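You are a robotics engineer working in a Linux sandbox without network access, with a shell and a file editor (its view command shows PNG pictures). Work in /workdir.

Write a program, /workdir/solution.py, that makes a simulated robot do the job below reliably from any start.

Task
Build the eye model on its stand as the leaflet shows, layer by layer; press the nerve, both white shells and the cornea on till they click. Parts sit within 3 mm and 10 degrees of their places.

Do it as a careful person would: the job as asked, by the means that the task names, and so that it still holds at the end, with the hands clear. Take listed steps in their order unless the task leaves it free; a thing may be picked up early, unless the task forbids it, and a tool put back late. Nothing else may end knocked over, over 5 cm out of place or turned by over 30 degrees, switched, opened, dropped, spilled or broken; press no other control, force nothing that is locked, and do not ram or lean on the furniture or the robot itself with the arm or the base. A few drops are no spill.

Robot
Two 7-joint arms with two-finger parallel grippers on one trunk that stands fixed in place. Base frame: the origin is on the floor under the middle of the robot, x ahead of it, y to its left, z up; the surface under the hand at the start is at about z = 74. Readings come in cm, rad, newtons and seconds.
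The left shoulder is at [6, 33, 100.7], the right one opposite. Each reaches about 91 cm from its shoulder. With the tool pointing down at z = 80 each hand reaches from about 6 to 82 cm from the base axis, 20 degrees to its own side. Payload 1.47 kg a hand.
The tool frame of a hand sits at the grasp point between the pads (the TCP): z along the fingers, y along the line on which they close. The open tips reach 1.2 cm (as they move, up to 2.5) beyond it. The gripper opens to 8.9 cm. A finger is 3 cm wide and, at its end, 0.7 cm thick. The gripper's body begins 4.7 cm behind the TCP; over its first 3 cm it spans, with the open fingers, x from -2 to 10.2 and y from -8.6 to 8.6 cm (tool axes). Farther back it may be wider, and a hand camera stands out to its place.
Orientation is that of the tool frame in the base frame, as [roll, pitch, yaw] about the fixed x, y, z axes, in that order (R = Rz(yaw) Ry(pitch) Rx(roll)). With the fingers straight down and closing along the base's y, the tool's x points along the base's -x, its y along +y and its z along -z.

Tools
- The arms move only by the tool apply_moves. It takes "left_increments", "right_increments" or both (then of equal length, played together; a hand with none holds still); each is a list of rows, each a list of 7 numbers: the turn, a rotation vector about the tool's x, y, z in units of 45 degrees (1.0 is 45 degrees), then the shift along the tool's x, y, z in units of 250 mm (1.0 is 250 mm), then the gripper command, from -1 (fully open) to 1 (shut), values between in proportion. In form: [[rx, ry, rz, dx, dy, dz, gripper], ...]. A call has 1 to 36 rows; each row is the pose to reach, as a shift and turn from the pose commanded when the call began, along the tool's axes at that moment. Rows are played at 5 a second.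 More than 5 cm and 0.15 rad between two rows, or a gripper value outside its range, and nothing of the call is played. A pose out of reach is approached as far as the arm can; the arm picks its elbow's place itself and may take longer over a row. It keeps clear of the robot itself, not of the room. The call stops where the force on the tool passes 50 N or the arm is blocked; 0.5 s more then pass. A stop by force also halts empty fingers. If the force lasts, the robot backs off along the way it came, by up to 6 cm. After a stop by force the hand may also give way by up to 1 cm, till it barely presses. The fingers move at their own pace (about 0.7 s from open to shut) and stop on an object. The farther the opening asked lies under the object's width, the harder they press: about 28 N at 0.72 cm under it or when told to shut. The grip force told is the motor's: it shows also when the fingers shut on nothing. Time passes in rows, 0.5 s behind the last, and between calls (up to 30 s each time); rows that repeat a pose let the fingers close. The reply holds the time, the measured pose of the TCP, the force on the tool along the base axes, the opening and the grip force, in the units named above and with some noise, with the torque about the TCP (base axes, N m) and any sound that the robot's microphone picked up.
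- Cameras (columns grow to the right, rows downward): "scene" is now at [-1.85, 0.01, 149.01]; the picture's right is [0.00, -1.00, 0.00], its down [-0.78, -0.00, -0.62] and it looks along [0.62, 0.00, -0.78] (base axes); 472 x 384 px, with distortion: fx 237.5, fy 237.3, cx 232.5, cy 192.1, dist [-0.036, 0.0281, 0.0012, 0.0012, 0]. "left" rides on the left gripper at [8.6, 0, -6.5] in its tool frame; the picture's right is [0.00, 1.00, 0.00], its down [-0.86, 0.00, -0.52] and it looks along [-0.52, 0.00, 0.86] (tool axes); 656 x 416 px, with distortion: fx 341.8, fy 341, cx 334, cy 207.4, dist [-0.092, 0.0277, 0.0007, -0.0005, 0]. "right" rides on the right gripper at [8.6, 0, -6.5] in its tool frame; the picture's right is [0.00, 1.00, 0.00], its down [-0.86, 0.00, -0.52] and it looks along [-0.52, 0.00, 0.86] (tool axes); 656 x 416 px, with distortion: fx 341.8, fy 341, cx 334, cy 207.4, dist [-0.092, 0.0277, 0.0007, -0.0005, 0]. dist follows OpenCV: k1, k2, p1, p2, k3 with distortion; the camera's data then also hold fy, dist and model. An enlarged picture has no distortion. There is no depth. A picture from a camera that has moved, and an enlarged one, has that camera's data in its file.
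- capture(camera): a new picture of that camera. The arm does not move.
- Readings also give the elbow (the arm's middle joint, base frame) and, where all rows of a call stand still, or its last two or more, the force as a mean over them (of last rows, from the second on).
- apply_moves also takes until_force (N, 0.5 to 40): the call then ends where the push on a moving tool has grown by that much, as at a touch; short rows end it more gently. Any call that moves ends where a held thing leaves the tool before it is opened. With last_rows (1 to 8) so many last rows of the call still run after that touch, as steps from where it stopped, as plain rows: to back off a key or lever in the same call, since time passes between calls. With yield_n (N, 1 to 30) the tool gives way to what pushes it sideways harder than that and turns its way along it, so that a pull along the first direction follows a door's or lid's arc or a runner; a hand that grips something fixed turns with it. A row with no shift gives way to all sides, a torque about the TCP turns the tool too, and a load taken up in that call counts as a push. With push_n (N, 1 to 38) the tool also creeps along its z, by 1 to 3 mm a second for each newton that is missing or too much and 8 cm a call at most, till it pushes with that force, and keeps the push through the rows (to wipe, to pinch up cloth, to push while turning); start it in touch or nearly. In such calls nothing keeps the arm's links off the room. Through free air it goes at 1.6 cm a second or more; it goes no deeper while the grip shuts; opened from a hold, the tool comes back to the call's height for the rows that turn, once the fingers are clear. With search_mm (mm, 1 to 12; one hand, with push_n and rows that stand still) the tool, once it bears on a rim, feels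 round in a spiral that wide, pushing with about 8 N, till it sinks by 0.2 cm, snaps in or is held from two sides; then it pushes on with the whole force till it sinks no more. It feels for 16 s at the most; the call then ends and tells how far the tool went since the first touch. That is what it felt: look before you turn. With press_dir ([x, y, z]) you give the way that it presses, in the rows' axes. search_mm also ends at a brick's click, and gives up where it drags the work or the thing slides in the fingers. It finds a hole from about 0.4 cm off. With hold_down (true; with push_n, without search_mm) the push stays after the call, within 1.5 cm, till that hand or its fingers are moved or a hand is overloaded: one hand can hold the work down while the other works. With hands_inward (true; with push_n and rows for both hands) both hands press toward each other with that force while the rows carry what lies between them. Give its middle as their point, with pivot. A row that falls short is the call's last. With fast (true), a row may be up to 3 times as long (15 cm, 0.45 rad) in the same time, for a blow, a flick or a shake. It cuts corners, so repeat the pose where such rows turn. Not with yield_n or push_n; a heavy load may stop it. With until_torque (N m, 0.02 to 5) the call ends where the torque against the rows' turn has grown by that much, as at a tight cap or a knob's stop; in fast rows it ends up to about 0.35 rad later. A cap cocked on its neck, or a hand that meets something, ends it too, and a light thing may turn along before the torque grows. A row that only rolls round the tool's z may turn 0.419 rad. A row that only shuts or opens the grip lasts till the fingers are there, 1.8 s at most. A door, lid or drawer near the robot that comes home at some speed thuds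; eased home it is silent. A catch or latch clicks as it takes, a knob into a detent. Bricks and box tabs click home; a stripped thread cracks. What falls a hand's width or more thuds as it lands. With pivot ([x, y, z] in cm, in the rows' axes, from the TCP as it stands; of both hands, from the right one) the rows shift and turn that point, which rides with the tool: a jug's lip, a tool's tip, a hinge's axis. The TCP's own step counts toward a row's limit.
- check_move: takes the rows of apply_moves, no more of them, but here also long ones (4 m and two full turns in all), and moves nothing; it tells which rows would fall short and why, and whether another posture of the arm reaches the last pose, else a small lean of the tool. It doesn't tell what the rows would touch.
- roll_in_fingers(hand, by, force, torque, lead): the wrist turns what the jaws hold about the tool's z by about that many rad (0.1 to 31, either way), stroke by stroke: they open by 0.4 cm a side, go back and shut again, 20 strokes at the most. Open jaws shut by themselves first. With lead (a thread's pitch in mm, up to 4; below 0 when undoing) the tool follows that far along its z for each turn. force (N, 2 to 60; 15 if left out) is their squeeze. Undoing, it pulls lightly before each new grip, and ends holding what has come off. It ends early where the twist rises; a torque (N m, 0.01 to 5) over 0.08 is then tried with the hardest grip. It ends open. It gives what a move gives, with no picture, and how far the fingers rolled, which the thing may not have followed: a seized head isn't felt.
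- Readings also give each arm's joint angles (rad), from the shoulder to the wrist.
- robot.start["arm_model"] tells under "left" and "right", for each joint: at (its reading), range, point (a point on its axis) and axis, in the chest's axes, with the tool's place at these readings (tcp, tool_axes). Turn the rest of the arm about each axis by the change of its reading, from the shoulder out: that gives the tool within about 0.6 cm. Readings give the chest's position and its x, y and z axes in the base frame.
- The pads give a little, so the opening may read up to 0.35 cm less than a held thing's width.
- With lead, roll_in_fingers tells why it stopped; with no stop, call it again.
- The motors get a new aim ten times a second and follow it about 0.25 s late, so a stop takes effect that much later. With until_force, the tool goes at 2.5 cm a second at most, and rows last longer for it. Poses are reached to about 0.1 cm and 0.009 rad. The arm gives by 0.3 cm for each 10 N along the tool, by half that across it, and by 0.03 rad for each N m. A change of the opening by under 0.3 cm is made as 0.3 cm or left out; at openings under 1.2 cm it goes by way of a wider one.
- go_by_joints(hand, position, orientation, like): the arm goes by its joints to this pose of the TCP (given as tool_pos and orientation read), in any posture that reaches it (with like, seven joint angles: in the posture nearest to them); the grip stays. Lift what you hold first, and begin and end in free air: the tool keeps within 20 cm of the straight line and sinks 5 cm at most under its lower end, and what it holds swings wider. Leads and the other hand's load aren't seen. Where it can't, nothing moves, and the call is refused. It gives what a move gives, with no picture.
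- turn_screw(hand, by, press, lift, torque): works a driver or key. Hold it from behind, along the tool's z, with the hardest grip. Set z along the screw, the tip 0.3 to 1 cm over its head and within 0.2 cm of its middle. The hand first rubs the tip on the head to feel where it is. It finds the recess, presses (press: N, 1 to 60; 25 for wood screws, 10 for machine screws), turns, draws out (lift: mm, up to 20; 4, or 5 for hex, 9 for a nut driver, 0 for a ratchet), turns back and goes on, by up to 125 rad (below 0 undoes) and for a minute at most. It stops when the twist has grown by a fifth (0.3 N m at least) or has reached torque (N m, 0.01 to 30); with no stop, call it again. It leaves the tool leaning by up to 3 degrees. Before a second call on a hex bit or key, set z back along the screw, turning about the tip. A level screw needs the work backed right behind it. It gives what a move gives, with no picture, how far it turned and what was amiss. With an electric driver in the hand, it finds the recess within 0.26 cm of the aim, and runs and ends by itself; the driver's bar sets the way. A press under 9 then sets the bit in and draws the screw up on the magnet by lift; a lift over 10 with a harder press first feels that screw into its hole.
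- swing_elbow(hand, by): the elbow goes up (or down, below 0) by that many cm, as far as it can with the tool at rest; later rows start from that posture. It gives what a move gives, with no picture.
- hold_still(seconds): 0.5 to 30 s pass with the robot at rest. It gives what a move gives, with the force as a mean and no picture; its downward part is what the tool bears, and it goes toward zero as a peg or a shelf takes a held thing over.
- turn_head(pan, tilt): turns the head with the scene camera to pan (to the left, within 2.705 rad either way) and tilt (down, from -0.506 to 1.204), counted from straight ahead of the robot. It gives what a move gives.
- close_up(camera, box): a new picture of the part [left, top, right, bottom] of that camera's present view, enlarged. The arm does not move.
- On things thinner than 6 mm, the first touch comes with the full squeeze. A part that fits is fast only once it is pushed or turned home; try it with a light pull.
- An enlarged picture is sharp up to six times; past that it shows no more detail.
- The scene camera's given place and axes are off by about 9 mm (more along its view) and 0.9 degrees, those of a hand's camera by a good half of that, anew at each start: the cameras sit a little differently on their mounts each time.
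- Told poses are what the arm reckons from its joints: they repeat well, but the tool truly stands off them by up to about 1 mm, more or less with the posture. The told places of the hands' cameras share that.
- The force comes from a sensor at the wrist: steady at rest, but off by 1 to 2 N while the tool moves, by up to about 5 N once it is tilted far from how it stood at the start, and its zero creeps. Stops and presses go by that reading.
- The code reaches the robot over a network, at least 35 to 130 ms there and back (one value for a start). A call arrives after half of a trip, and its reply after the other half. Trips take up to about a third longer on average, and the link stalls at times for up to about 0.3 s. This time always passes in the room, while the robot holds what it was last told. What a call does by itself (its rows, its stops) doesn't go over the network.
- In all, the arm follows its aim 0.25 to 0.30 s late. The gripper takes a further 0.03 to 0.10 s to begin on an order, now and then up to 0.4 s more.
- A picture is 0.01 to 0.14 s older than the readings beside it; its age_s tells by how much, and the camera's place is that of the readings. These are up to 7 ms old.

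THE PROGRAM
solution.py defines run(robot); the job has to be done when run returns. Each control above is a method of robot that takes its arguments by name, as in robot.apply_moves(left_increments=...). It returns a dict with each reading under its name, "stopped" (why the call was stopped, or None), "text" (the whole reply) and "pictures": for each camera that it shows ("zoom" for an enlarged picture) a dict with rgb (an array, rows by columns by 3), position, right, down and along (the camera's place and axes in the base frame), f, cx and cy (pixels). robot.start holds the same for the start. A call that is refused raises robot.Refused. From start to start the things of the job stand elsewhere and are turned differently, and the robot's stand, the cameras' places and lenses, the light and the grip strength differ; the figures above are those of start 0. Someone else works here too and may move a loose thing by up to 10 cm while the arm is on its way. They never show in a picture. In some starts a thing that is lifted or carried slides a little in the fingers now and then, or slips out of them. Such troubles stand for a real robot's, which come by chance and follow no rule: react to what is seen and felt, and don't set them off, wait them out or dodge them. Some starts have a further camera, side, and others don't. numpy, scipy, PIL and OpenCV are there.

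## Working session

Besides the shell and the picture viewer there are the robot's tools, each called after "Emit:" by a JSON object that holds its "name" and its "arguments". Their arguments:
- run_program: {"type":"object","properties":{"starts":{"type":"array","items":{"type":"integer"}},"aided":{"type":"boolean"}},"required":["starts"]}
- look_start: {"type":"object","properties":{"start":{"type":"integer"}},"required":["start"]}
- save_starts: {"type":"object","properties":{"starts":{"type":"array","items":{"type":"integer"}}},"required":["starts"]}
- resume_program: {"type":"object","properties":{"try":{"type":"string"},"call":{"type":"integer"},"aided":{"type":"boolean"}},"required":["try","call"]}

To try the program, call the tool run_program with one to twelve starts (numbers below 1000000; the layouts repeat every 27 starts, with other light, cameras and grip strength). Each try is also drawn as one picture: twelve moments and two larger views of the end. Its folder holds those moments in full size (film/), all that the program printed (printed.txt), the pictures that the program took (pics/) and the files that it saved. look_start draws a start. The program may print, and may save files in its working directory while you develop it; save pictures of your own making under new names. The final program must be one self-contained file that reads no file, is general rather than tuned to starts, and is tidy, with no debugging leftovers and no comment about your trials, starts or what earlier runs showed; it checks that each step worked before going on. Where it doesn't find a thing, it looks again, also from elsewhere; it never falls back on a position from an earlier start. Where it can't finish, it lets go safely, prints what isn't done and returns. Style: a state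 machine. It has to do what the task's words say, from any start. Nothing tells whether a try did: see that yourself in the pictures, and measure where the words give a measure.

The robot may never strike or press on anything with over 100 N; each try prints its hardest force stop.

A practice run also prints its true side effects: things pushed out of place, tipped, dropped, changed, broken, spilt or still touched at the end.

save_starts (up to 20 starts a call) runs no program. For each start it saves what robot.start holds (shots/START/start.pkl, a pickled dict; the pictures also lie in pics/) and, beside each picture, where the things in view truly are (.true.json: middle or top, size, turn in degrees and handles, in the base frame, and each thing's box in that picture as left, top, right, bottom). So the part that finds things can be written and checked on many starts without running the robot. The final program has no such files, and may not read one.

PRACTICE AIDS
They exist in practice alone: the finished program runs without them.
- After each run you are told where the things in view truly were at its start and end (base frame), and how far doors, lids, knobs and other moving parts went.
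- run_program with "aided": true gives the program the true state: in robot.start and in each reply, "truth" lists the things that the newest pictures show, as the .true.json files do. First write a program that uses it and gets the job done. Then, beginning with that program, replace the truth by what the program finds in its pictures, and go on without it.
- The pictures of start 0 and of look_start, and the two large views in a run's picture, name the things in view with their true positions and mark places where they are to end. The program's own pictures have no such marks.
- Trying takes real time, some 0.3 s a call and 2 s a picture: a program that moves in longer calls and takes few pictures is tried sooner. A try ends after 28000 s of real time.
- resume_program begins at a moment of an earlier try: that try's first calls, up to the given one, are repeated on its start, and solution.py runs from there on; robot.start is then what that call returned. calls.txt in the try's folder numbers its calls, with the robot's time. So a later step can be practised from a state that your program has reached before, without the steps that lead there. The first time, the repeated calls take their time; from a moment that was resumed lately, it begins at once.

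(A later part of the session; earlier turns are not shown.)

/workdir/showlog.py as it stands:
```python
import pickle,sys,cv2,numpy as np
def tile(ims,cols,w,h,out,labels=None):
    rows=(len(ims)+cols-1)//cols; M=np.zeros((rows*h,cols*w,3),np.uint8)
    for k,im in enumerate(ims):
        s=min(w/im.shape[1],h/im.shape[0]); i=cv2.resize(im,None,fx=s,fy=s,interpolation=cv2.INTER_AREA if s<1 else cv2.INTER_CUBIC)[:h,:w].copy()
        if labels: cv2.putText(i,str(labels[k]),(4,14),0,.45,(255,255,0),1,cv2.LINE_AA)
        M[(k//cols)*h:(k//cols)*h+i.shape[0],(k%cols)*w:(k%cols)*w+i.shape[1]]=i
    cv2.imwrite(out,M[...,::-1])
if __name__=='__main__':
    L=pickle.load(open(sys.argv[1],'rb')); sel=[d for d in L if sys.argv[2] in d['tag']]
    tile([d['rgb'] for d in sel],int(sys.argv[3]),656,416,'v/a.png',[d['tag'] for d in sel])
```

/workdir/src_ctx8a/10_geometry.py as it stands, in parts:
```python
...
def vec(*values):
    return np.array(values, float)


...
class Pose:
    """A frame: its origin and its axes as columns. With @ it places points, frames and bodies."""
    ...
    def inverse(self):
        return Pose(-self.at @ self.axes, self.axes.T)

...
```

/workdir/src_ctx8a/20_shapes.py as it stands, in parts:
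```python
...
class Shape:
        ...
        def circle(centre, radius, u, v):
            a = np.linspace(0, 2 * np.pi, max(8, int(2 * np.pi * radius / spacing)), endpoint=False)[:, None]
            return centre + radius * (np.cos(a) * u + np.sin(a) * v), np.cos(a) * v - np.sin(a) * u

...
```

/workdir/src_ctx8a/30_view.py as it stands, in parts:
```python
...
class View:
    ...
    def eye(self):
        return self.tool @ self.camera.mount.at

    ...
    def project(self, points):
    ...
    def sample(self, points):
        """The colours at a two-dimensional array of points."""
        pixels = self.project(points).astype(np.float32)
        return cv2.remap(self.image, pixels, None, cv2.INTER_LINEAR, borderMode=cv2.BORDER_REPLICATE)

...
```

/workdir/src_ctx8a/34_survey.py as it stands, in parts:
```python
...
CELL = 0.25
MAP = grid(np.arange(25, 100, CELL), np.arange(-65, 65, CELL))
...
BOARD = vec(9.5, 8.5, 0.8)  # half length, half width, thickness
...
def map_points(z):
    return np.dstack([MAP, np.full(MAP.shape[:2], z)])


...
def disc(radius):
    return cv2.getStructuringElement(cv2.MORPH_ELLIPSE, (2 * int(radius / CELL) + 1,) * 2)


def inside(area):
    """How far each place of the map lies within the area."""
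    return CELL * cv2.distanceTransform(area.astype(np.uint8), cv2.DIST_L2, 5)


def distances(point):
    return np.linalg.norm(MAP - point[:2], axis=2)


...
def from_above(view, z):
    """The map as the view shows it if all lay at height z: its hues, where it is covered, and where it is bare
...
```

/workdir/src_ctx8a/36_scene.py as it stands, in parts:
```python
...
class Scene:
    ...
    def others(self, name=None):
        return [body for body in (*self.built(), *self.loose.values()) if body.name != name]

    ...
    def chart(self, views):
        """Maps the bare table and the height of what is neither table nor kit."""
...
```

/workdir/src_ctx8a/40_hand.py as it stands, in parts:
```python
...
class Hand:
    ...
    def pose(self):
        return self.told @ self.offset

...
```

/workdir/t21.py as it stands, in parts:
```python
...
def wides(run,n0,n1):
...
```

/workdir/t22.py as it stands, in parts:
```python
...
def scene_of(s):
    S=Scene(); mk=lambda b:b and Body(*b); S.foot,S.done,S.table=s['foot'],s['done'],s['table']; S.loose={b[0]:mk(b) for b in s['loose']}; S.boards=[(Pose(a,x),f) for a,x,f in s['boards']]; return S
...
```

```bash
cd /workdir && grep -v -E ' bear| pull' runs/022_start142/dev.txt | sed -n '/chosen front/,$p' | cut -c1-190 | head -90; grep 'found front' runs/022_start142/dev.txt
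```

```text
457 #401 chosen front shell 5.68
457 #401 > inspect right
462 #407 inspect front shell [0.18 -0.08 0.98] 0.92 0.91 at [76.5 -33.4 75.8] t11 err [0.14 -0.01 -0.11] tilt 11
462 #407 > pick right
468 #410 grasp 11.42 [0.18 0.00 0.95] [0.17 0.00 -0.98] [-0.01 0.10 -1.00] 171.80 7.30 [0.13 1.11 -0.39 0.85 0.47 1.26 -0.31]
468 #411 still [0.09 -0.08 0.03] 0.11
468 #411 > inspect right
475 #417 inspect front shell [0.79 -0.04 0.61] 0.15 0.00 at [75.3 -32.4 74.6] t52 err [-4.58 10.01 -0.68] tilt 0
475 #417 > survey right
493 #433 model [66.74 -6.86 79.52] 0.68
493 #433 found front shell 0.52 at [80.6 9.7 77.8] t50 err [0.66 52.15 2.47] tilt 0
493 #433 found cornea 0.82 at [57.4 -33.7 75.8] t3 err [0.05 0.17 0.29] tilt 0
493 #433 boards [66.81 -26.66 74.80 -0.08] [66.78 11.41 74.80 0.08]
493 #433 > review right
493 #433 > verify right
511 #441 track [0.11 0.00 -0.03] 0.62
511 #441 verify iris [0.11 0.08 -0.01] 1.26 0.83 0.83 at [66.9 -6.8 84.7] t1 err [0.11 0.01 0.02] tilt 0
511 #441 > accept right
511 #441 > choose right
519 #444 chosen front shell 33.99
519 #444 > inspect left
534 #451 inspect front shell [0.90 0.02 0.44] 0.29 0.26 at [82.9 8.9 76.6] t64 err [2.97 51.26 1.33] tilt 0
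534 #451 > survey left
556 #468 model [66.77 -6.88 79.47] 0.69
556 #468 found front shell 0.45 at [29.2 -50.8 76.7] t67 err [-50.69 -8.38 1.35] tilt 0
556 #468 found cornea 0.82 at [57.4 -33.7 75.8] t2 err [0.07 0.21 0.34] tilt 0
556 #468 boards [66.89 -26.65 74.80 -0.10] [66.79 11.38 74.80 -0.03]
556 #468 > review left
556 #468 > verify left
574 #476 track [-0.13 0.08 -0.05] 0.71
574 #476 verify iris [0.04 0.06 -0.03] 0.36 0.88 0.88 at [66.6 -6.8 84.6] t0 err [-0.19 0.04 -0.05] tilt 0
574 #476 > accept left
574 #476 > choose left
585 #479 chosen front shell 33.10
585 #479 > inspect right
590 #485 inspect front shell [-0.94 0.00 0.34] 0.28 0.25 at [29.9 -50.4 79.2] t70 err [-49.97 -8.02 3.90] tilt 0
590 #485 > survey right
613 #513 model [23.18 2.95 80.25] 0.30
613 #513 model [23.53 -2.74 80.20] 0.25
613 #513 model [66.72 -6.84 79.47] 0.71
613 #513 found front shell 0.63 at [80.5 -42.9 75.0] t1 err [0.59 -0.45 -0.25] tilt 0
613 #513 found cornea 0.80 at [57.5 -33.9 75.6] t2 err [0.15 -0.03 0.14] tilt 0
613 #513 boards [66.92 -26.76 74.80 0.16] [66.73 11.44 74.80 0.06]
613 #513 > review right
613 #513 > verify right
634 #521 track [0.14 -0.03 -0.03] 0.62
634 #521 verify iris [0.07 0.13 0.03] 1.25 0.83 0.83 at [66.9 -6.7 84.7] t1 err [0.06 0.06 0.02] tilt 0
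634 #521 > accept right
634 #521 > choose right
634 #521 chosen front shell 180.00
634 #521 > inspect right
650 #528 inspect front shell [-0.00 0.00 1.00] 0.95 0.95 at [80.1 -42.3 75.3] t0 err [0.19 0.06 -0.02] tilt 0
650 #528 > pick right
662 #532 grasp 63.13 [0.22 0.00 0.95] [-0.17 0.00 -0.98] [0.15 -0.09 -0.98] 24.18 7.30 [-0.12 1.11 0.02 0.85 -0.10 1.01 -2.68]
662 #533 still [0.02 -0.01 0.06] 0.92
667 #536 shut [0.01 -0.01 0.18] 5.76 27.30 [1.80 -0.70 2.90]
668 #537 > carry right
668 #538 held [0.28 0.01 1.07] [-0.18 0.00 -0.98] along -0.05 0.85 0.85 5.76
671 #541 > recover right
671 #541 SLIPPED [73.03 -23.60 83.94] 4.89
672 #542 > survey right
695 #570 model [23.14 2.93 80.18] 0.25
695 #570 model [24.30 -2.57 79.70] 0.22
695 #570 model [66.74 -6.76 79.42] 0.70
695 #570 found front shell 0.77 at [76.9 -35.4 75.8] t9 err [0.15 -0.03 0.01] tilt 9
695 #570 found cornea 0.80 at [57.5 -33.9 75.5] t2 err [0.19 0.04 -0.05] tilt 0
695 #570 boards [66.88 -26.66 74.80 0.04] [66.67 11.51 74.80 0.11]
695 #570 > review right
695 #570 > verify right
712 #578 track [0.14 -0.13 0.05] 0.61
712 #578 verify iris [0.12 0.10 0.04] 1.16 0.84 0.84 at [66.9 -6.8 84.8] t1 err [0.13 0.03 0.06] tilt 0
712 #578 > accept right
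712 #578 > choose right
712 #578 chosen front shell 25.54
712 #578 > inspect right
721 #584 inspect front shell [0.12 -0.11 0.99] 0.90 0.89 at [77.0 -35.5 75.8] t9 err [0.17 -0.07 -0.04] tilt 9
721 #584 > pick right
726 #587 grasp 5.18 [-0.18 -0.00 0.95] [-0.17 -0.00 -0.98] [0.04 0.03 -1.00] 24.53 7.30 [-0.13 1.03 0.18 0.96 -0.14 1.12 -2.65]
726 #588 still [0.01 0.04 0.02] 0.93
731 #591 shut [0.11 -0.03 0.01] 5.79 27.80 [0.30 0.00 0.40]
732 #592 > carry right
732 #593 held [-0.07 -0.00 0.94] [-0.17 -0.01 -0.99] along -0.01 0.85 0.85 5.79
736 #596 place 2.12 0.14 [0.16 -0.06 -0.99] 46.15 [0.18 -0.02 3.50] [0.30 0.66 0.20 1.40 -0.29 1.01 -2.20]
736 #596 > align right
736 #597 held [-0.07 -0.00 0.94] [-0.17 -0.01 -0.99] along -0.01 0.85 0.85 5.79
736 #598 track [-0.00 0.00 -0.01] 0.68
736 #599 guide back shell [0.05 -0.00 0.00] [0.02 0.01 0.05] 0.75
740 #601 held [-0.06 0.00 0.93] [-0.17 -0.01 -0.99] along -0.01 0.85 0.85 5.79
741 #602 > lower right
744 #604 lowered [-0.03 0.00 0.01] [0.10 -0.20 0.30] False
41 #35 found front shell 0.77 at [76.6 -33.5 76.1] t10 err [0.18 -0.10 0.19] tilt 11
493 #433 found front shell 0.52 at [80.6 9.7 77.8] t50 err [0.66 52.15 2.47] tilt 0
556 #468 found front shell 0.45 at [29.2 -50.8 76.7] t67 err [-50.69 -8.38 1.35] tilt 0
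613 #513 found front shell 0.63 at [80.5 -42.9 75.0] t1 err [0.59 -0.45 -0.25] tilt 0
695 #570 found front shell 0.77 at [76.9 -35.4 75.8] t9 err [0.15 -0.03 0.01] tilt 9
```

```bash
cd /workdir && cat pics.py; sed -n 50,120p dev.py; cat t21.py | head -40; grep 'found cornea' runs/022_start139/dev.txt; grep -c . runs/022_start139/dev.txt; grep -E 'capture' runs/022_start139/calls.txt | tr '\n' ';'
```

```text
from dev import *
ims=[]
for a in sys.argv[2:]:
    run,ns=a.split(':'); ns=[int(n) for n in ns.split(',')]
    for e in entries(run):
        if e.get('n') in ns:
            if 'camera' in e['kw']:
                im=list(e['reply']['pictures'].values())[0]['rgb']; h,w=im.shape[:2]; s=max(h,w); sq=np.zeros((s,s,3),np.uint8); sq[:h,:w]=im
                sq=cv2.resize(sq,(340,340),interpolation=cv2.INTER_AREA); cv2.putText(sq,'%s #%d'%(run[9:],e['n']),(4,14),0,.5,(0,255,0),1); ims.append(sq)
            else: print(e['n'],e['call'])
save(ims,int(sys.argv[1]))
class Replay:
    class Refused(Exception): pass
    def __init__(s,run,stop):
        s.E=entries(run); s.start=next(s.E)['reply']; s.stop=stop; s.n=0
    def __getattr__(s,name):
        def call(**kw):
            if s.n>=s.stop: raise Halt
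            e=next(s.E); s.n=e['n']; assert e['call']==name,(e['n'],e['call'],name); return e['reply']
        return call
def state_at(run,n):
    """job with the logged state just before call n, and the view taken by call n"""
    E=entries(run); st=next(E)['reply']
    class R: start=st
    job=Job(R)
    for e in E:
        if e['n']==n: break
    s=e['state']; S=job.scene; mk=lambda b:b and Body(*b)
    S.foot,S.done,S.table=s['foot'],s['done'],s['table']; S.loose={b[0]:mk(b) for b in s['loose']}; S.boards=[(Pose(a,x),f) for a,x,f in s['boards']]
    job.link.readings=e['read']; job.hand=job.hands[HANDS.index(s['side'])]
    for h in job.hands:
        m,h.camera.white,held,off=s[h.side]; h.camera.mount=Pose(*m); h.held=mk(held); h.offset=Pose(*off)
    v=None
    if 'camera' in e['kw']:
        h=job.hands[HANDS.index(e['kw']['camera'])]; d=e['reply']['pictures'][h.side if e['call']=='capture' else 'zoom']
        v=h._view(d,h.held if e['call']=='capture' else None); v.rgb=d['rgb']
    return job,v
def save(ims,cols=4,size=340,name='/tmp/a.png'):
    ims=[cv2.resize(i,(size,size),interpolation=cv2.INTER_AREA) for i in ims]; ims+=[ims[0]*0]*(-len(ims)%cols)
    cv2.imwrite(name,cv2.cvtColor(np.vstack([np.hstack(ims[k:k+cols]) for k in range(0,len(ims),cols)]),cv2.COLOR_RGB2BGR))
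from t20 import *
def wides(run,n0,n1):
    E=entries(run); st=next(E)['reply']
    class R: start=st
    job=Job(R); out=[]
    for e in E:
        if n0<e['n']<=n1 and 'camera' in e['kw']:
            s=e['state']; job.link.readings=e['read']; h=job.hands[HANDS.index(e['kw']['camera'])]
            m,white,held,off=s[h.side]; h.camera=Camera(); h.camera.mount=Pose(*m); h.camera.white=white
            d=e['reply']['pictures'][h.side if e['call']=='capture' else 'zoom']; v=h._view(d); v.rgb=d['rgb']; v.n=e['n']; v.wide=e['call']=='capture'; v.state=s; out.append(v)
    return out
if __name__=='__main__':
    ims=[]
    for run,n0,n1,name,c in (('013_start59',140,157,'back shell',(56,16.2,76.2)),('013_start54',253,343,'choroid',(54.8,5.2,75.4)),('013_start60',364,372,'vitreous',(67.3,-19.8,76))):
        vs=[v for v in wides(run,n0,n1) if share_in_view(Body(name,c),v)>.9][:2]
        b=search(Body(name,c,-UP),vs,1,40); print(name,[v.n for v in vs],b.centre,b.axis,b.support)
        for v in vs: ims+=[facing(v,b,b.shape.reach*1.1,340,d) for d in (0,1)]
    save(ims,4,300)
41 #35 found cornea 0.56 at [87.2 2.6 76.0] t25 err [32.52 34.78 0.29] tilt 9
488 #444 found cornea 0.63 at [87.3 2.8 75.9] t26 err [32.62 34.99 0.17] tilt 9
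514 #464 found cornea 0.53 at [87.8 0.7 76.3] t55 err [33.08 32.86 0.57] tilt 9
550 #496 found cornea 0.49 at [87.0 5.3 76.0] t34 err [32.30 37.46 0.26] tilt 9
585 #528 found cornea 0.50 at [83.3 4.0 79.1] t49 err [28.58 36.21 3.37] tilt 9
624 #560 found cornea 0.57 at [86.9 3.0 76.4] t25 err [32.18 35.20 0.69] tilt 9
661 #592 found cornea 0.49 at [54.5 -32.2 76.0] t20 err [-0.25 -0.02 0.33] tilt 9
373
5 5.3 s capture;8 7.1 s capture;13 12.7 s capture;16 14.5 s capture;25 27.8 s capture;35 41.7 s capture;431 477.0 s capture;434 478.8 s capture;439 483.9 s capture;442 485.6 s capture;451 500.2 s capture;454 502.7 s capture;459 508.1 s capture;462 510.1 s capture;471 529.2 s capture;474 531.0 s capture;477 532.7 s capture;480 535.7 s capture;485 539.7 s capture;488 541.5 s capture;491 544.0 s capture;494 547.8 s capture;503 565.5 s capture;506 567.4 s capture;509 570.0 s capture;512 573.0 s capture;517 576.0 s capture;520 577.8 s capture;523 579.5 s capture;526 583.3 s capture;535 601.0 s capture;538 603.6 s capture;541 605.5 s capture;544 609.2 s capture;549 613.2 s capture;552 615.1 s capture;555 617.6 s capture;558 621.4 s capture;567 639.9 s capture;570 641.7 s capture;573 644.3 s capture;576 647.2 s capture;581 650.9 s capture;584 652.8 s capture;587 655.3 s capture;590 659.1 s capture;
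```

```bash
cd /workdir && cat t20.py | head -30; cat > t33.py <<'E'
from t21 import *
def sheet(run,n0,n1,marks=(),name='/tmp/a.png'):
    vs=[v for v in wides(run,n0,n1) if v.wide]
    ims=[]
    for v in vs[:4]:
        im=v.rgb.copy()
        for m in marks:
            u=v.project(vec(*m)); cv2.circle(im,(int(u[0]),int(u[1])),14,(255,0,0),1)
        cv2.putText(im,str(v.n),(4,14),0,.5,(0,255,0),1); ims.append(im)
    ims+=[ims[0]*0]*(-len(ims)%2)
    cv2.imwrite(name,cv2.cvtColor(np.vstack([np.hstack(ims[k:k+2]) for k in range(0,len(ims),2)]),cv2.COLOR_RGB2BGR))
if __name__=='__main__':
    sheet('022_start139',428,444,[(87.3,2.8,75.9),(54.7,-32.2,75.7)])
    sheet('022_start142',417,433,[(80.6,9.7,77.8),(79.9,-42.4,75.3),(29.2,-50.8,76.7)],'/tmp/b.png')
E
python t33.py
```

```text
from dev import *
import glob
def views_at(run,ns):
    E=entries(run); st=next(E)['reply']
    class R: start=st
    job=Job(R); out={}
    for e in E:
        if e['n'] in ns and e['call']=='close_up':
            s=e['state']; job.link.readings=e['read']; h=job.hands[HANDS.index(e['kw']['camera'])]
            m,white,held,off=s[h.side]; h.camera=Camera(); h.camera.mount=Pose(*m); h.camera.white=white
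            v=h._view(e['reply']['pictures']['zoom']); v.rgb=e['reply']['pictures']['zoom']['rgb']; out[e['n']]=(v,s)
    return out
if __name__=='__main__':
  D={}
  for f in sorted(glob.glob('runs/012_*/dev.txt'))[int(sys.argv[1])::2]:
    run=f.split('/')[1]; spans=[]
    for l in open(f):
        w=l.split()
        if w[2:4]==['>','verify']: a=int(w[1][1:])
        if w[2]=='verify': spans.append((a,int(w[1][1:])))
    V=views_at(run,{n for a,b in spans for n in range(a+1,b+1)})
    for a,b in spans:
        vs=[V[n] for n in range(a+1,b+1) if n in V]; s=vs[-1][1]; S=Scene(); S.foot=s['foot']; S.done=s['done']
        for k,tag in ((0,'there'),(1,'absent')):
            S.done=s['done']+k
            if S.done>9: continue
            p=PARTS[S.done]; views=[v for v,_ in vs[k if p.shape.reach>2 else 0::2]]
            seat=S.seat(p); body=search(seat,views,.8,30,S.others(p.name))
            if S.credit(body,views)<.55: body=max(body,search(seat,views,2.,180,S.others(p.name)),key=lambda x:S.credit(x,views)-.12*(x is not body))
            D.setdefault((S.done,p.name[:5],tag),[]).append('%.2f/%.2f/m%.1f'%(body.support,S.credit(body,views),max(norm(body.centre-seat.centre)/.3,body.tilt()/10)))
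```

View /tmp/a.png

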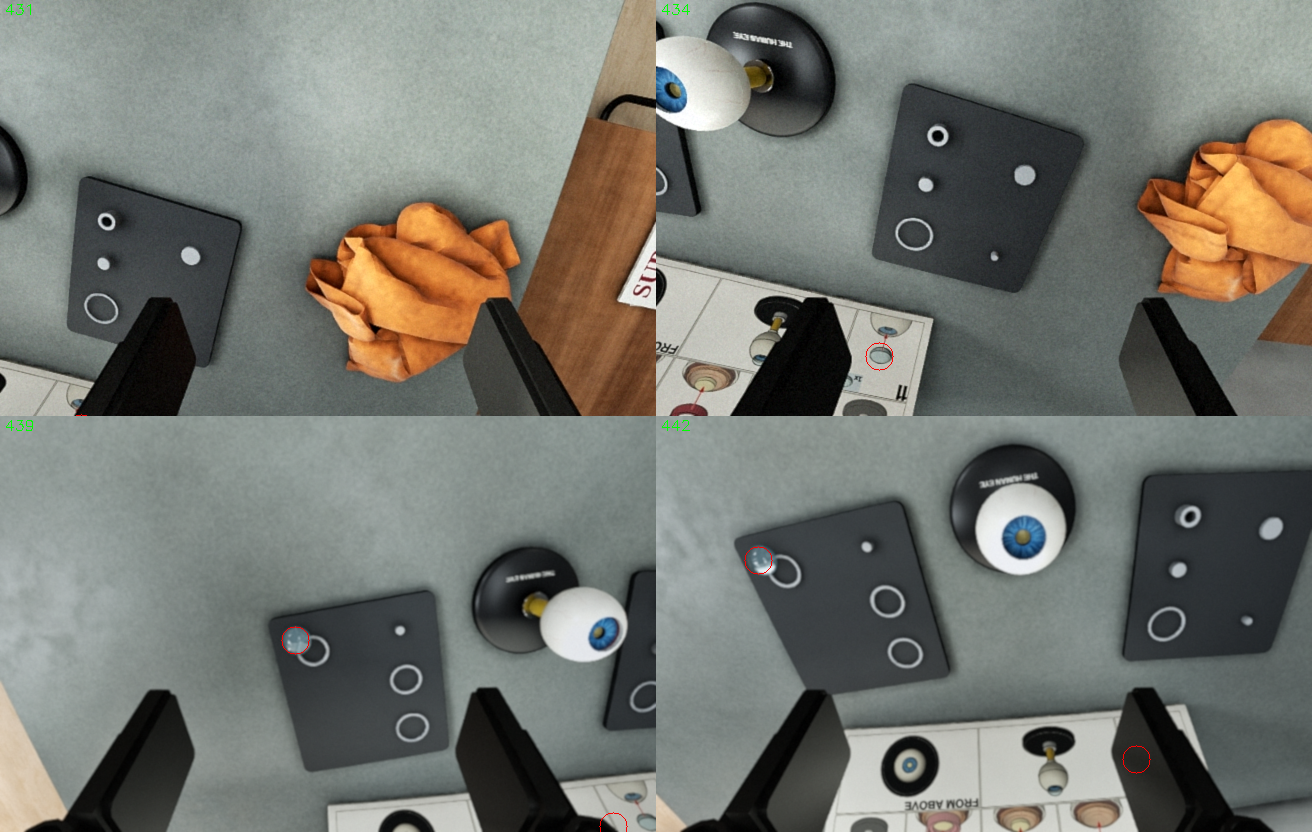

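View /tmp/b.png

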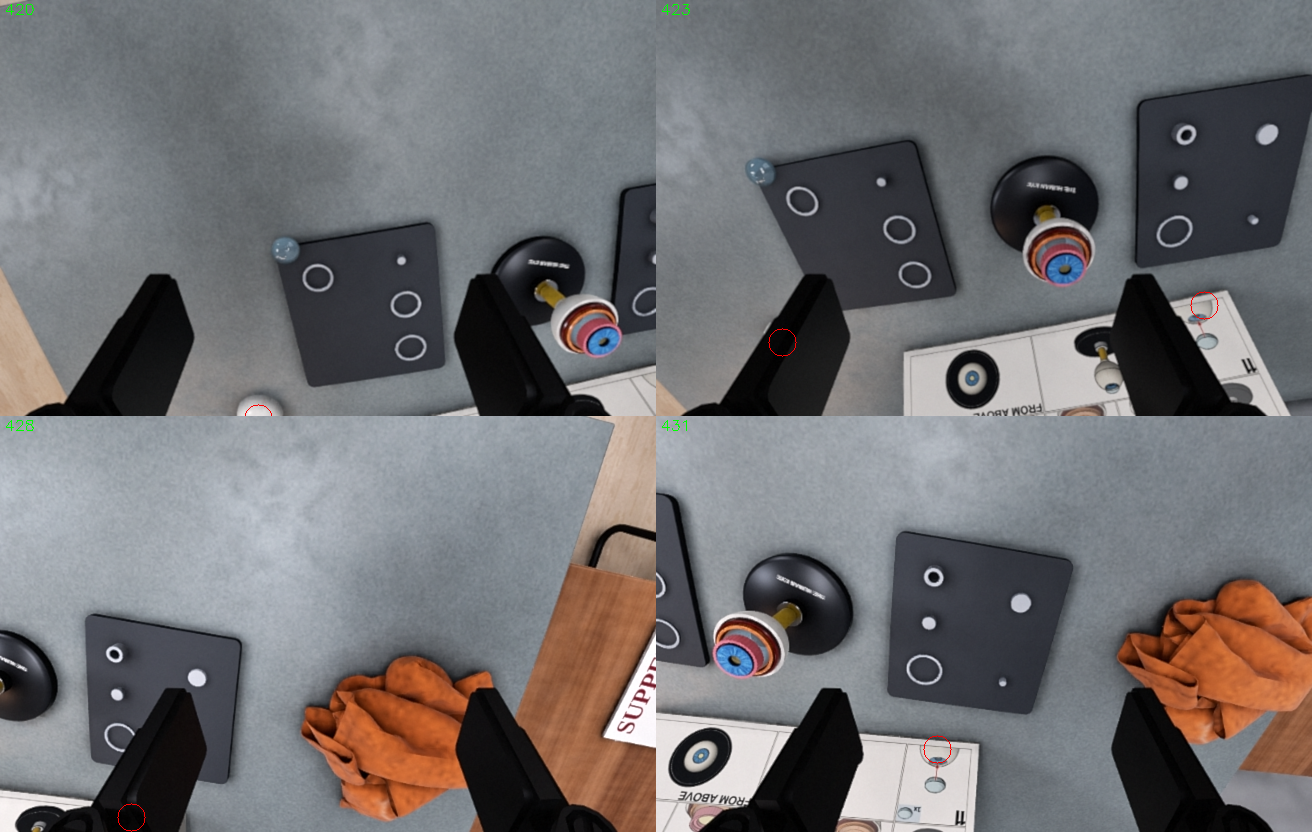

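```bash
cd /workdir && cat t22.py | head -30; cat t18.py
```

```text
from t21 import *
def scene_of(s):
    S=Scene(); mk=lambda b:b and Body(*b); S.foot,S.done,S.table=s['foot'],s['done'],s['table']; S.loose={b[0]:mk(b) for b in s['loose']}; S.boards=[(Pose(a,x),f) for a,x,f in s['boards']]; return S
if __name__=='__main__':
  for run,n0,n1,name,c in (('013_start59',140,157,'back shell',(56,16.2,76.2)),('013_start54',253,270,'choroid',(54.8,5.2,75.4)),('013_start60',341,358,'vitreous',(67.3,-19.8,76))):
    W=[v for v in wides(run,n0,n1) if v.wide]; S=scene_of(W[-1].state); S.loose.pop(name,None); S.chart(W); c=vec(*c)
    print(name,'bare',[int(from_above(v,S.table+2)[2][map_index(c)]) for v in W],'cov',[int(from_above(v,S.table+2)[1][map_index(c)]) for v in W],'hue',[from_above(v,S.table+2)[0][map_index(c+(1,0,0))] for v in W][:2],S.in_front[map_index(c)])
    for p in candidates(name,W,S.table,S.in_front):
        b=search(Body(name,p),W,1.2+SHAPES[name].radius/2.2,180); print('  ',p,b.centre,'t%.0f s%.2f m%.0f c%.2f'%(b.tilt(),b.support,b.merit,S.credit(b,W)))
    b=search(Body(name,c,-UP),W,1,40); print('  true',b.centre,'t%.0f s%.2f m%.0f c%.2f'%(b.tilt(),b.support,b.merit,S.credit(b,W)))
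from dev import *
import dev
rng=np.random.default_rng(int(sys.argv[2])); amp=float(sys.argv[3])
RUNS=RUNS5+['010_start27','010_start28','010_start30','010_start32']
for run in RUNS[int(sys.argv[1])::2]:
    views,cams,T=load(run)
    W=[v for v in views if v.wide and ('survey' in v.tag or run[:3]!='005' and v.n<19)]
    for h in HANDS:
        own=[v for v in W if v.side==h]; calibrate_roughly(cams[h],own); cams[h].white=table_colour(own,74)+amp*rng.uniform(-1,1,3)+2*amp*rng.uniform(-1,1)
    t0=time.time(); S=Scene(); ok=S.find_model(W); S.boards=find_boards(W,74,S.foot); S.chart(W)
    L=[]; dev.log=lambda *a:L.append(a); S.find_parts(W,[p.name for p in PARTS]); S.chart(W); t1=time.time(); dev.log=lambda *a:None
    o=['stand %.1f'%norm(S.on_stand('stand').centre-T['stand']['centre'])]
    for p in PARTS:
        e=norm(S.loose[p.name].centre-T[p.name]['centre']) if p.name in S.loose else 99
        if e>.9: o.append('%s ERR %.1f'%(p.name,e))
    for p,f in S.boards:
        tr=T[HANDS[FIXTURES.index(f)]+' model board']; o.append('B %.1f %.0f'%(norm(level(p.at-tr['centre'])),heading(p.axes[:,0])-tr['yaw']-90))
    print(run,'|'.join(o),'min %s %.2f'%min((l[1:3] for l in L),key=lambda x:x[1]),'%.0fs'%(t1-t0),flush=True)
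```

```bash
cd /workdir && cat > t34.py <<'E'
from t22 import *
import glob
def surveys(run):
    """(n0,n1) of each survey"""
    out=[]
    for l in open(f'runs/{run}/dev.txt'):
        w=l.split()
        if w[2:4]==['>','survey']: a=int(w[1][1:])
        if w[2]=='boards': out.append((a,int(w[1][1:])))
    return out
def setup(run,k):
    n0,n1=surveys(run)[k]; W=[v for v in wides(run,n0,n1+6)]
    last=W[-1]; W=[v for v in W if v.wide and v.n<=n1]
    if k==0:
        W=W[:4]; 
    s=last.state
    for v in W:
        side='left' if v.eye[1]>0 else 'right'; m,white,_,_=s[side]; v.camera.mount=Pose(*m); v.camera.white=white
    S=scene_of(s); return S,W
def mapim(S,W):
    P=map_points(S.table); acc=np.zeros(P.shape); cnt=np.zeros(P.shape[:2])
    for v in W:
        c=from_above(v,S.table)[1]; acc+=v.sample(P)*c[...,None]; cnt+=c
    im=np.clip(acc/np.maximum(cnt,1)[...,None]-14,0,255).astype(np.uint8)
    bare=np.any([from_above(v,S.table)[2] for v in W],0); im2=im.copy(); im2[bare]=im2[bare]*.6+(0,90,0)
    cs=cv2.findContours(S.in_front.astype(np.uint8),cv2.RETR_LIST,cv2.CHAIN_APPROX_NONE)[0]; cv2.drawContours(im2,cs,-1,(255,0,0),1)
    return im2[::-1,::-1]
if __name__=='__main__':
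    ims=[]
    for a in sys.argv[1:]:
        run,k=a.split(':'); S,W=setup(run,int(k)); S.loose={}; S.chart(W); ims.append(mapim(S,W))
    ims+=[ims[0]*0]*(-len(ims)%3)
    cv2.imwrite('/tmp/a.png',cv2.cvtColor(np.vstack([np.hstack(ims[k:k+3]) for k in range(0,len(ims),3)]),cv2.COLOR_RGB2BGR))
E
python t34.py 022_start139:0 022_start139:1 022_start142:1 022_start142:2 022_start144:0 022_start144:1 022_start135:1 022_start145:0 022_start141:0; grep -E 'found|inspect|still' runs/022_start144/dev.txt | sed -n '1,40p' | cut -c1-150
```

```text
44 #35 found nerve 0.71 at [61.5 27.3 75.5] t91 err [0.13 0.13 -0.06] tilt 90
44 #35 found choroid 0.63 at [70.7 19.5 76.1] t1 err [0.16 0.10 -0.14] tilt 0
44 #35 found retina 0.68 at [72.4 -9.5 75.4] t34 err [0.21 -0.06 -0.26] tilt 32
44 #35 found iris 0.73 at [62.1 22.0 75.8] t3 err [0.14 0.15 -0.04] tilt 0
44 #35 found ring 0.57 at [55.9 31.2 75.4] t8 err [0.08 0.09 0.12] tilt 0
44 #35 found front shell 0.84 at [65.7 -16.3 76.1] t0 err [0.07 0.00 -0.02] tilt 0
44 #35 found back shell 0.54 at [71.7 35.3 75.5] t22 err [1.55 0.47 -1.04] tilt 0
44 #35 found vitreous 0.74 at [60.9 -9.5 76.7] t12 err [-0.03 -0.05 0.37] tilt 13
44 #35 found lens 0.81 at [55.6 -6.8 76.0] t6 err [0.08 -0.03 0.02] tilt 0
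44 #35 found cornea 0.83 at [53.1 -18.6 75.7] t4 err [-0.01 0.01 0.25] tilt 0
72 #38 > inspect left
78 #44 inspect nerve [-0.05 -1.00 -0.01] 0.88 0.75 at [61.4 27.4 75.6] t91 err [0.02 0.17 -0.01] tilt 90
83 #48 still [-0.01 0.06 -0.02] 0.81
103 #60 > inspect left
114 #67 inspect nerve [0.88 0.47 -0.00] 0.80 0.68 at [50.8 11.7 74.7] t90 err [0.08 0.18 -0.06] tilt 90
120 #71 still [-0.01 -0.01 -0.07] 0.84
166 #115 > inspect left
174 #121 inspect back shell [-0.04 -0.07 1.00] 0.50 0.49 at [70.3 35.0 76.7] t5 err [0.13 0.22 0.24] tilt 0
193 #137 found choroid 0.63 at [70.6 19.5 76.1] t1 err [0.12 0.06 -0.12] tilt 0
193 #137 found retina 0.69 at [72.3 -9.4 75.6] t35 err [0.08 -0.02 -0.07] tilt 32
193 #137 found iris 0.74 at [62.1 22.0 75.9] t3 err [0.08 0.10 0.07] tilt 0
193 #137 found ring 0.58 at [55.9 31.2 75.3] t8 err [0.11 0.09 -0.01] tilt 0
193 #137 found front shell 0.83 at [65.7 -16.3 76.0] t0 err [0.08 -0.02 -0.06] tilt 0
193 #137 found back shell 0.37 at [77.7 7.9 77.8] t133 err [7.55 -26.90 1.34] tilt 0
193 #137 found vitreous 0.74 at [60.9 -9.5 76.6] t12 err [-0.02 -0.07 0.31] tilt 13
193 #137 found lens 0.81 at [55.6 -6.8 75.9] t6 err [0.10 -0.04 -0.07] tilt 0
193 #137 found cornea 0.78 at [53.1 -18.6 75.7] t4 err [-0.01 -0.03 0.20] tilt 0
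193 #137 > inspect left
219 #143 inspect back shell [-0.80 -0.01 -0.59] 0.43 0.00 at [80.0 8.7 75.2] t126 err [9.77 -26.07 -1.35] tilt 0
238 #159 found choroid 0.55 at [71.6 19.9 74.9] t3 err [1.11 0.49 -1.30] tilt 0
238 #159 found retina 0.71 at [72.4 -9.4 75.5] t35 err [0.16 -0.04 -0.15] tilt 32
238 #159 found iris 0.73 at [62.1 22.0 75.8] t3 err [0.10 0.13 0.03] tilt 0
238 #159 found ring 0.57 at [55.9 31.2 75.2] t9 err [0.14 0.15 -0.07] tilt 0
238 #159 found front shell 0.87 at [65.7 -16.3 76.0] t0 err [0.09 -0.04 -0.08] tilt 0
238 #159 found back shell 0.74 at [70.4 34.9 76.5] t2 err [0.18 0.09 0.02] tilt 0
238 #159 found vitreous 0.74 at [60.9 -9.5 76.5] t12 err [0.03 -0.08 0.18] tilt 13
238 #159 found lens 0.82 at [55.6 -6.9 76.0] t6 err [0.09 -0.05 -0.05] tilt 0
238 #159 found cornea 0.82 at [53.1 -18.6 75.6] t5 err [0.02 -0.05 0.13] tilt 0
238 #159 > inspect left
253 #165 inspect back shell [-0.00 -0.01 1.00] 0.85 0.85 at [70.3 34.9 76.6] t0 err [0.06 0.10 0.06] tilt 0
```

View /tmp/a.png

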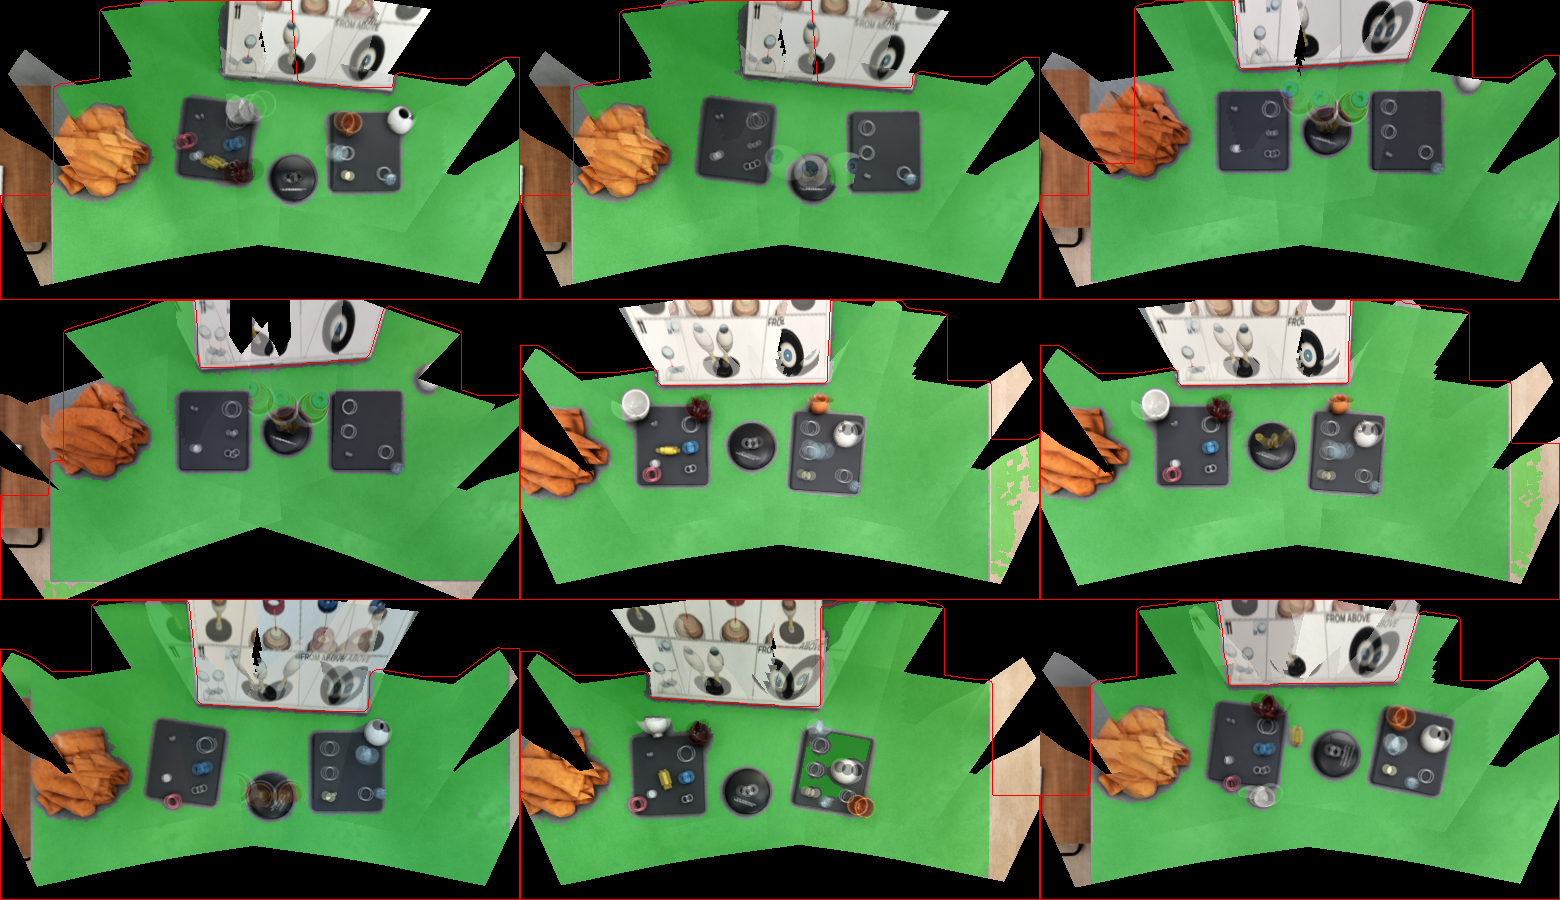

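```bash
cd /workdir && cat > t35.py <<'E'
from t34 import *
S,W=setup('022_start139',0)
ims=[]
for v in W:
    hue,c,b=from_above(v,S.table); P=map_points(S.table); im=(np.clip(v.sample(P)-14,0,255)*c[...,None]).astype(np.uint8); im[b]=im[b]*.6+(0,90,0); ims.append(im[::-1,::-1])
cv2.imwrite('/tmp/a.png',cv2.cvtColor(np.vstack([np.hstack(ims[k:k+2]) for k in range(0,4,2)]),cv2.COLOR_RGB2BGR))
bare=np.any([from_above(v,S.table)[2] for v in W],0)
print(np.where(bare,MAP[...,0],0).max(0)[200:330:4], MAP[0,200:330:4,1])
print(bare[-6:,240:300:3].astype(int))
E
python t35.py
```

```text
[77.5  77.75 77.75 78.   78.25 78.   78.25 78.5  78.25 78.5  78.5  78.5  78.5  78.75 79.   79.   79.25 79.25 79.25 79.25 79.5  79.75 79.5  79.75 99.75 99.75 99.75 99.75 99.75 99.75 99.75 99.75 99.75] [-15. -14. -13. -12. -11. -10.  -9.  -8.  -7.  -6.  -5.  -4.  -3.  -2.  -1.   0.   1.   2.   3.   4.   5.   6.   7.   8.   9.  10.  11.  12.  13.  14.  15.  16.  17.]
[[0 0 0 0 0 0 0 0 0 0 0 0 0 0 0 0 0 0 0 1]
 [0 0 0 0 0 0 0 0 0 0 0 0 0 0 0 0 0 0 0 1]
 [0 0 0 0 0 0 0 0 0 0 0 0 0 0 0 0 0 0 0 1]
 [0 0 0 0 0 0 0 0 0 0 0 0 0 0 0 0 0 0 0 1]
 [0 0 0 0 0 0 0 0 0 0 0 0 0 0 0 0 0 0 1 1]
 [0 0 0 0 0 0 0 0 0 0 0 0 0 0 0 0 0 0 1 1]]
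```

View /tmp/a.png

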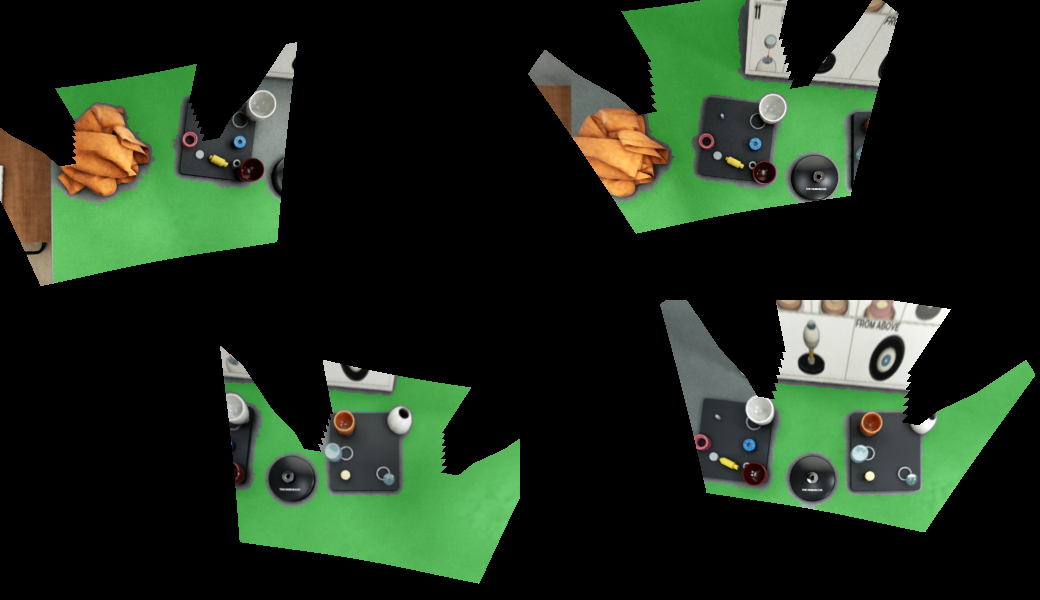

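```bash
cd /workdir && cat > t35.py <<'E'
from t34 import *
S,W=setup('022_start139',0); S.loose={}; S.chart(W)
bare=np.any([from_above(v,S.table)[2] for v in W],0)
known = cv2.morphologyEx((bare).astype(np.uint8), cv2.MORPH_CLOSE, disc(1.5)) > 0
last = np.where(known, MAP[..., 0], 0).max(0).astype(np.float32)
print(last[200:330:4]); print(np.where(S.in_front,MAP[...,0],0).max(0)[200:330:4])
print(np.argwhere(bare[230:,200:290])[:20], [b.name for b in S.others()],S.table)
E
python t35.py
```

```text
[77.5  77.75 77.75 78.   78.25 78.   78.25 78.5  78.25 78.5  78.5  78.5  78.75 78.75 79.   79.   79.25 79.25 79.25 79.25 79.5  79.75 79.5  79.75 99.75 99.75 99.75 99.75 99.75 99.75 99.75 99.75 99.75]
[78.75 78.75 78.75 79.   79.25 79.5  87.5  99.75 99.75 99.75 99.75 99.75 99.75 99.75 99.75 99.75 99.75 99.75 99.75 99.75 99.75 99.75 99.75 99.75 99.75 99.75 99.75 99.75 99.75 99.75 99.75 99.75 99.75]
[] ['stand'] 73.98205104539478
```

```bash
cd /workdir && cat > t35.py <<'E'
from t34 import *
S,W=setup('022_start139',0); S.loose={}; S.chart(W)
bare=np.any([from_above(v,S.table)[2] for v in W],0)
points = map_points(S.table)
gaps = [(np.abs((pose.inverse() @ points)[..., :2]) - BOARD[:2]).max(2) for pose, _ in S.boards]
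from_kit = np.min(gaps + [distances(body.centre) - body.shape.reach for body in S.others()], 0)
known = cv2.morphologyEx((bare | (from_kit < 1)).astype(np.uint8), cv2.MORPH_CLOSE, disc(1.5)) > 0
last = np.where(known, MAP[..., 0], 0).max(0).astype(np.float32); print(last[200:330:4])
l2 = cv2.morphologyEx(last[None], cv2.MORPH_CLOSE, np.ones((1, int(10 / CELL) | 1)))[0]; print(l2[200:330:4])
tall=MAP[...,0]>np.maximum(l2,50); print(inside(tall)[-10,200:330:4]); print(last[215:300])
E
python t35.py
```

```text
[77.5  77.75 77.75 78.   78.25 78.5  79.   87.25 99.75 99.75 99.75 99.75 99.75 99.75 99.75 99.75 99.75 99.75 99.75 99.75 99.75 99.75 99.75 99.75 99.75 99.75 99.75 99.75 99.75 99.75 99.75 99.75 99.75]
[77.75 77.75 77.75 78.   78.25 78.5  79.   87.25 99.75 99.75 99.75 99.75 99.75 99.75 99.75 99.75 99.75 99.75 99.75 99.75 99.75 99.75 99.75 99.75 99.75 99.75 99.75 99.75 99.75 99.75 99.75 99.75 99.75]
[7.85 6.85 5.85 4.85 3.85 2.85 1.85 0.9  0.   0.   0.   0.   0.   0.   0.   0.   0.   0.   0.   0.   0.   0.   0.   0.   0.   0.   0.   0.   0.   0.   0.   0.   0.  ]
[78.25 78.25 78.25 78.25 78.25 78.5  78.5  78.5  78.75 79.   79.25 81.   84.25 87.25 90.5  93.75 97.   99.75 99.75 99.75 99.75 99.75 99.75 99.75 99.75 99.75 99.75 99.75 99.75 99.75 99.75 99.75 99.75
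 99.75 99.75 99.75 99.75 99.75 99.75 99.75 99.75 99.75 99.75 99.75 99.75 99.75 99.75 99.75 99.75 99.75 99.75 99.75 99.75 99.75 99.75 99.75 99.75 99.75 99.75 99.75 99.75 99.75 99.75 99.75 99.75 99.75
 99.75 99.75 99.75 99.75 99.75 99.75 99.75 99.75 99.75 99.75 99.75 99.75 99.75 99.75 99.75 99.75 99.75 99.75 99.75]
```

```bash
cd /workdir && cat >> t35.py <<'E'
print('----'); print([(p.at,p.axes) for p,_ in S.boards]); print([np.where(g<1,MAP[...,0],0).max() for g in gaps], np.where(from_kit<1,MAP[...,0],0).max())
raw=(bare | (from_kit < 1)); print(np.where(raw, MAP[..., 0], 0).max(0)[200:330:4])
cv2.imwrite('/tmp/a.png',np.hstack([raw,known,bare]).astype(np.uint8)*255)
E
python t35.py | sed -n '/----/,$p'
```

```text
----
[(array([ 61.48, -26.16,  74.8 ]), array([[ 1.  , -0.01,  0.  ],
       [ 0.01,  1.  ,  0.  ],
       [ 0.  ,  0.  ,  1.  ]])), (array([88.67,  1.62, 74.8 ]), array([[ 1.  , -0.08,  0.  ],
       [ 0.08,  1.  ,  0.  ],
       [ 0.  ,  0.  ,  1.  ]]))]
[np.float64(72.0), np.float64(99.75)] 99.75
[77.5  77.75 77.75 78.   78.25 78.   78.25 87.25 99.75 99.75 99.5  99.5  99.5  99.25 99.25 99.25 99.   99.   99.   99.   98.75 98.75 98.75 98.5  99.75 99.75 99.75 99.75 99.75 99.75 99.75 99.75 99.75]
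```

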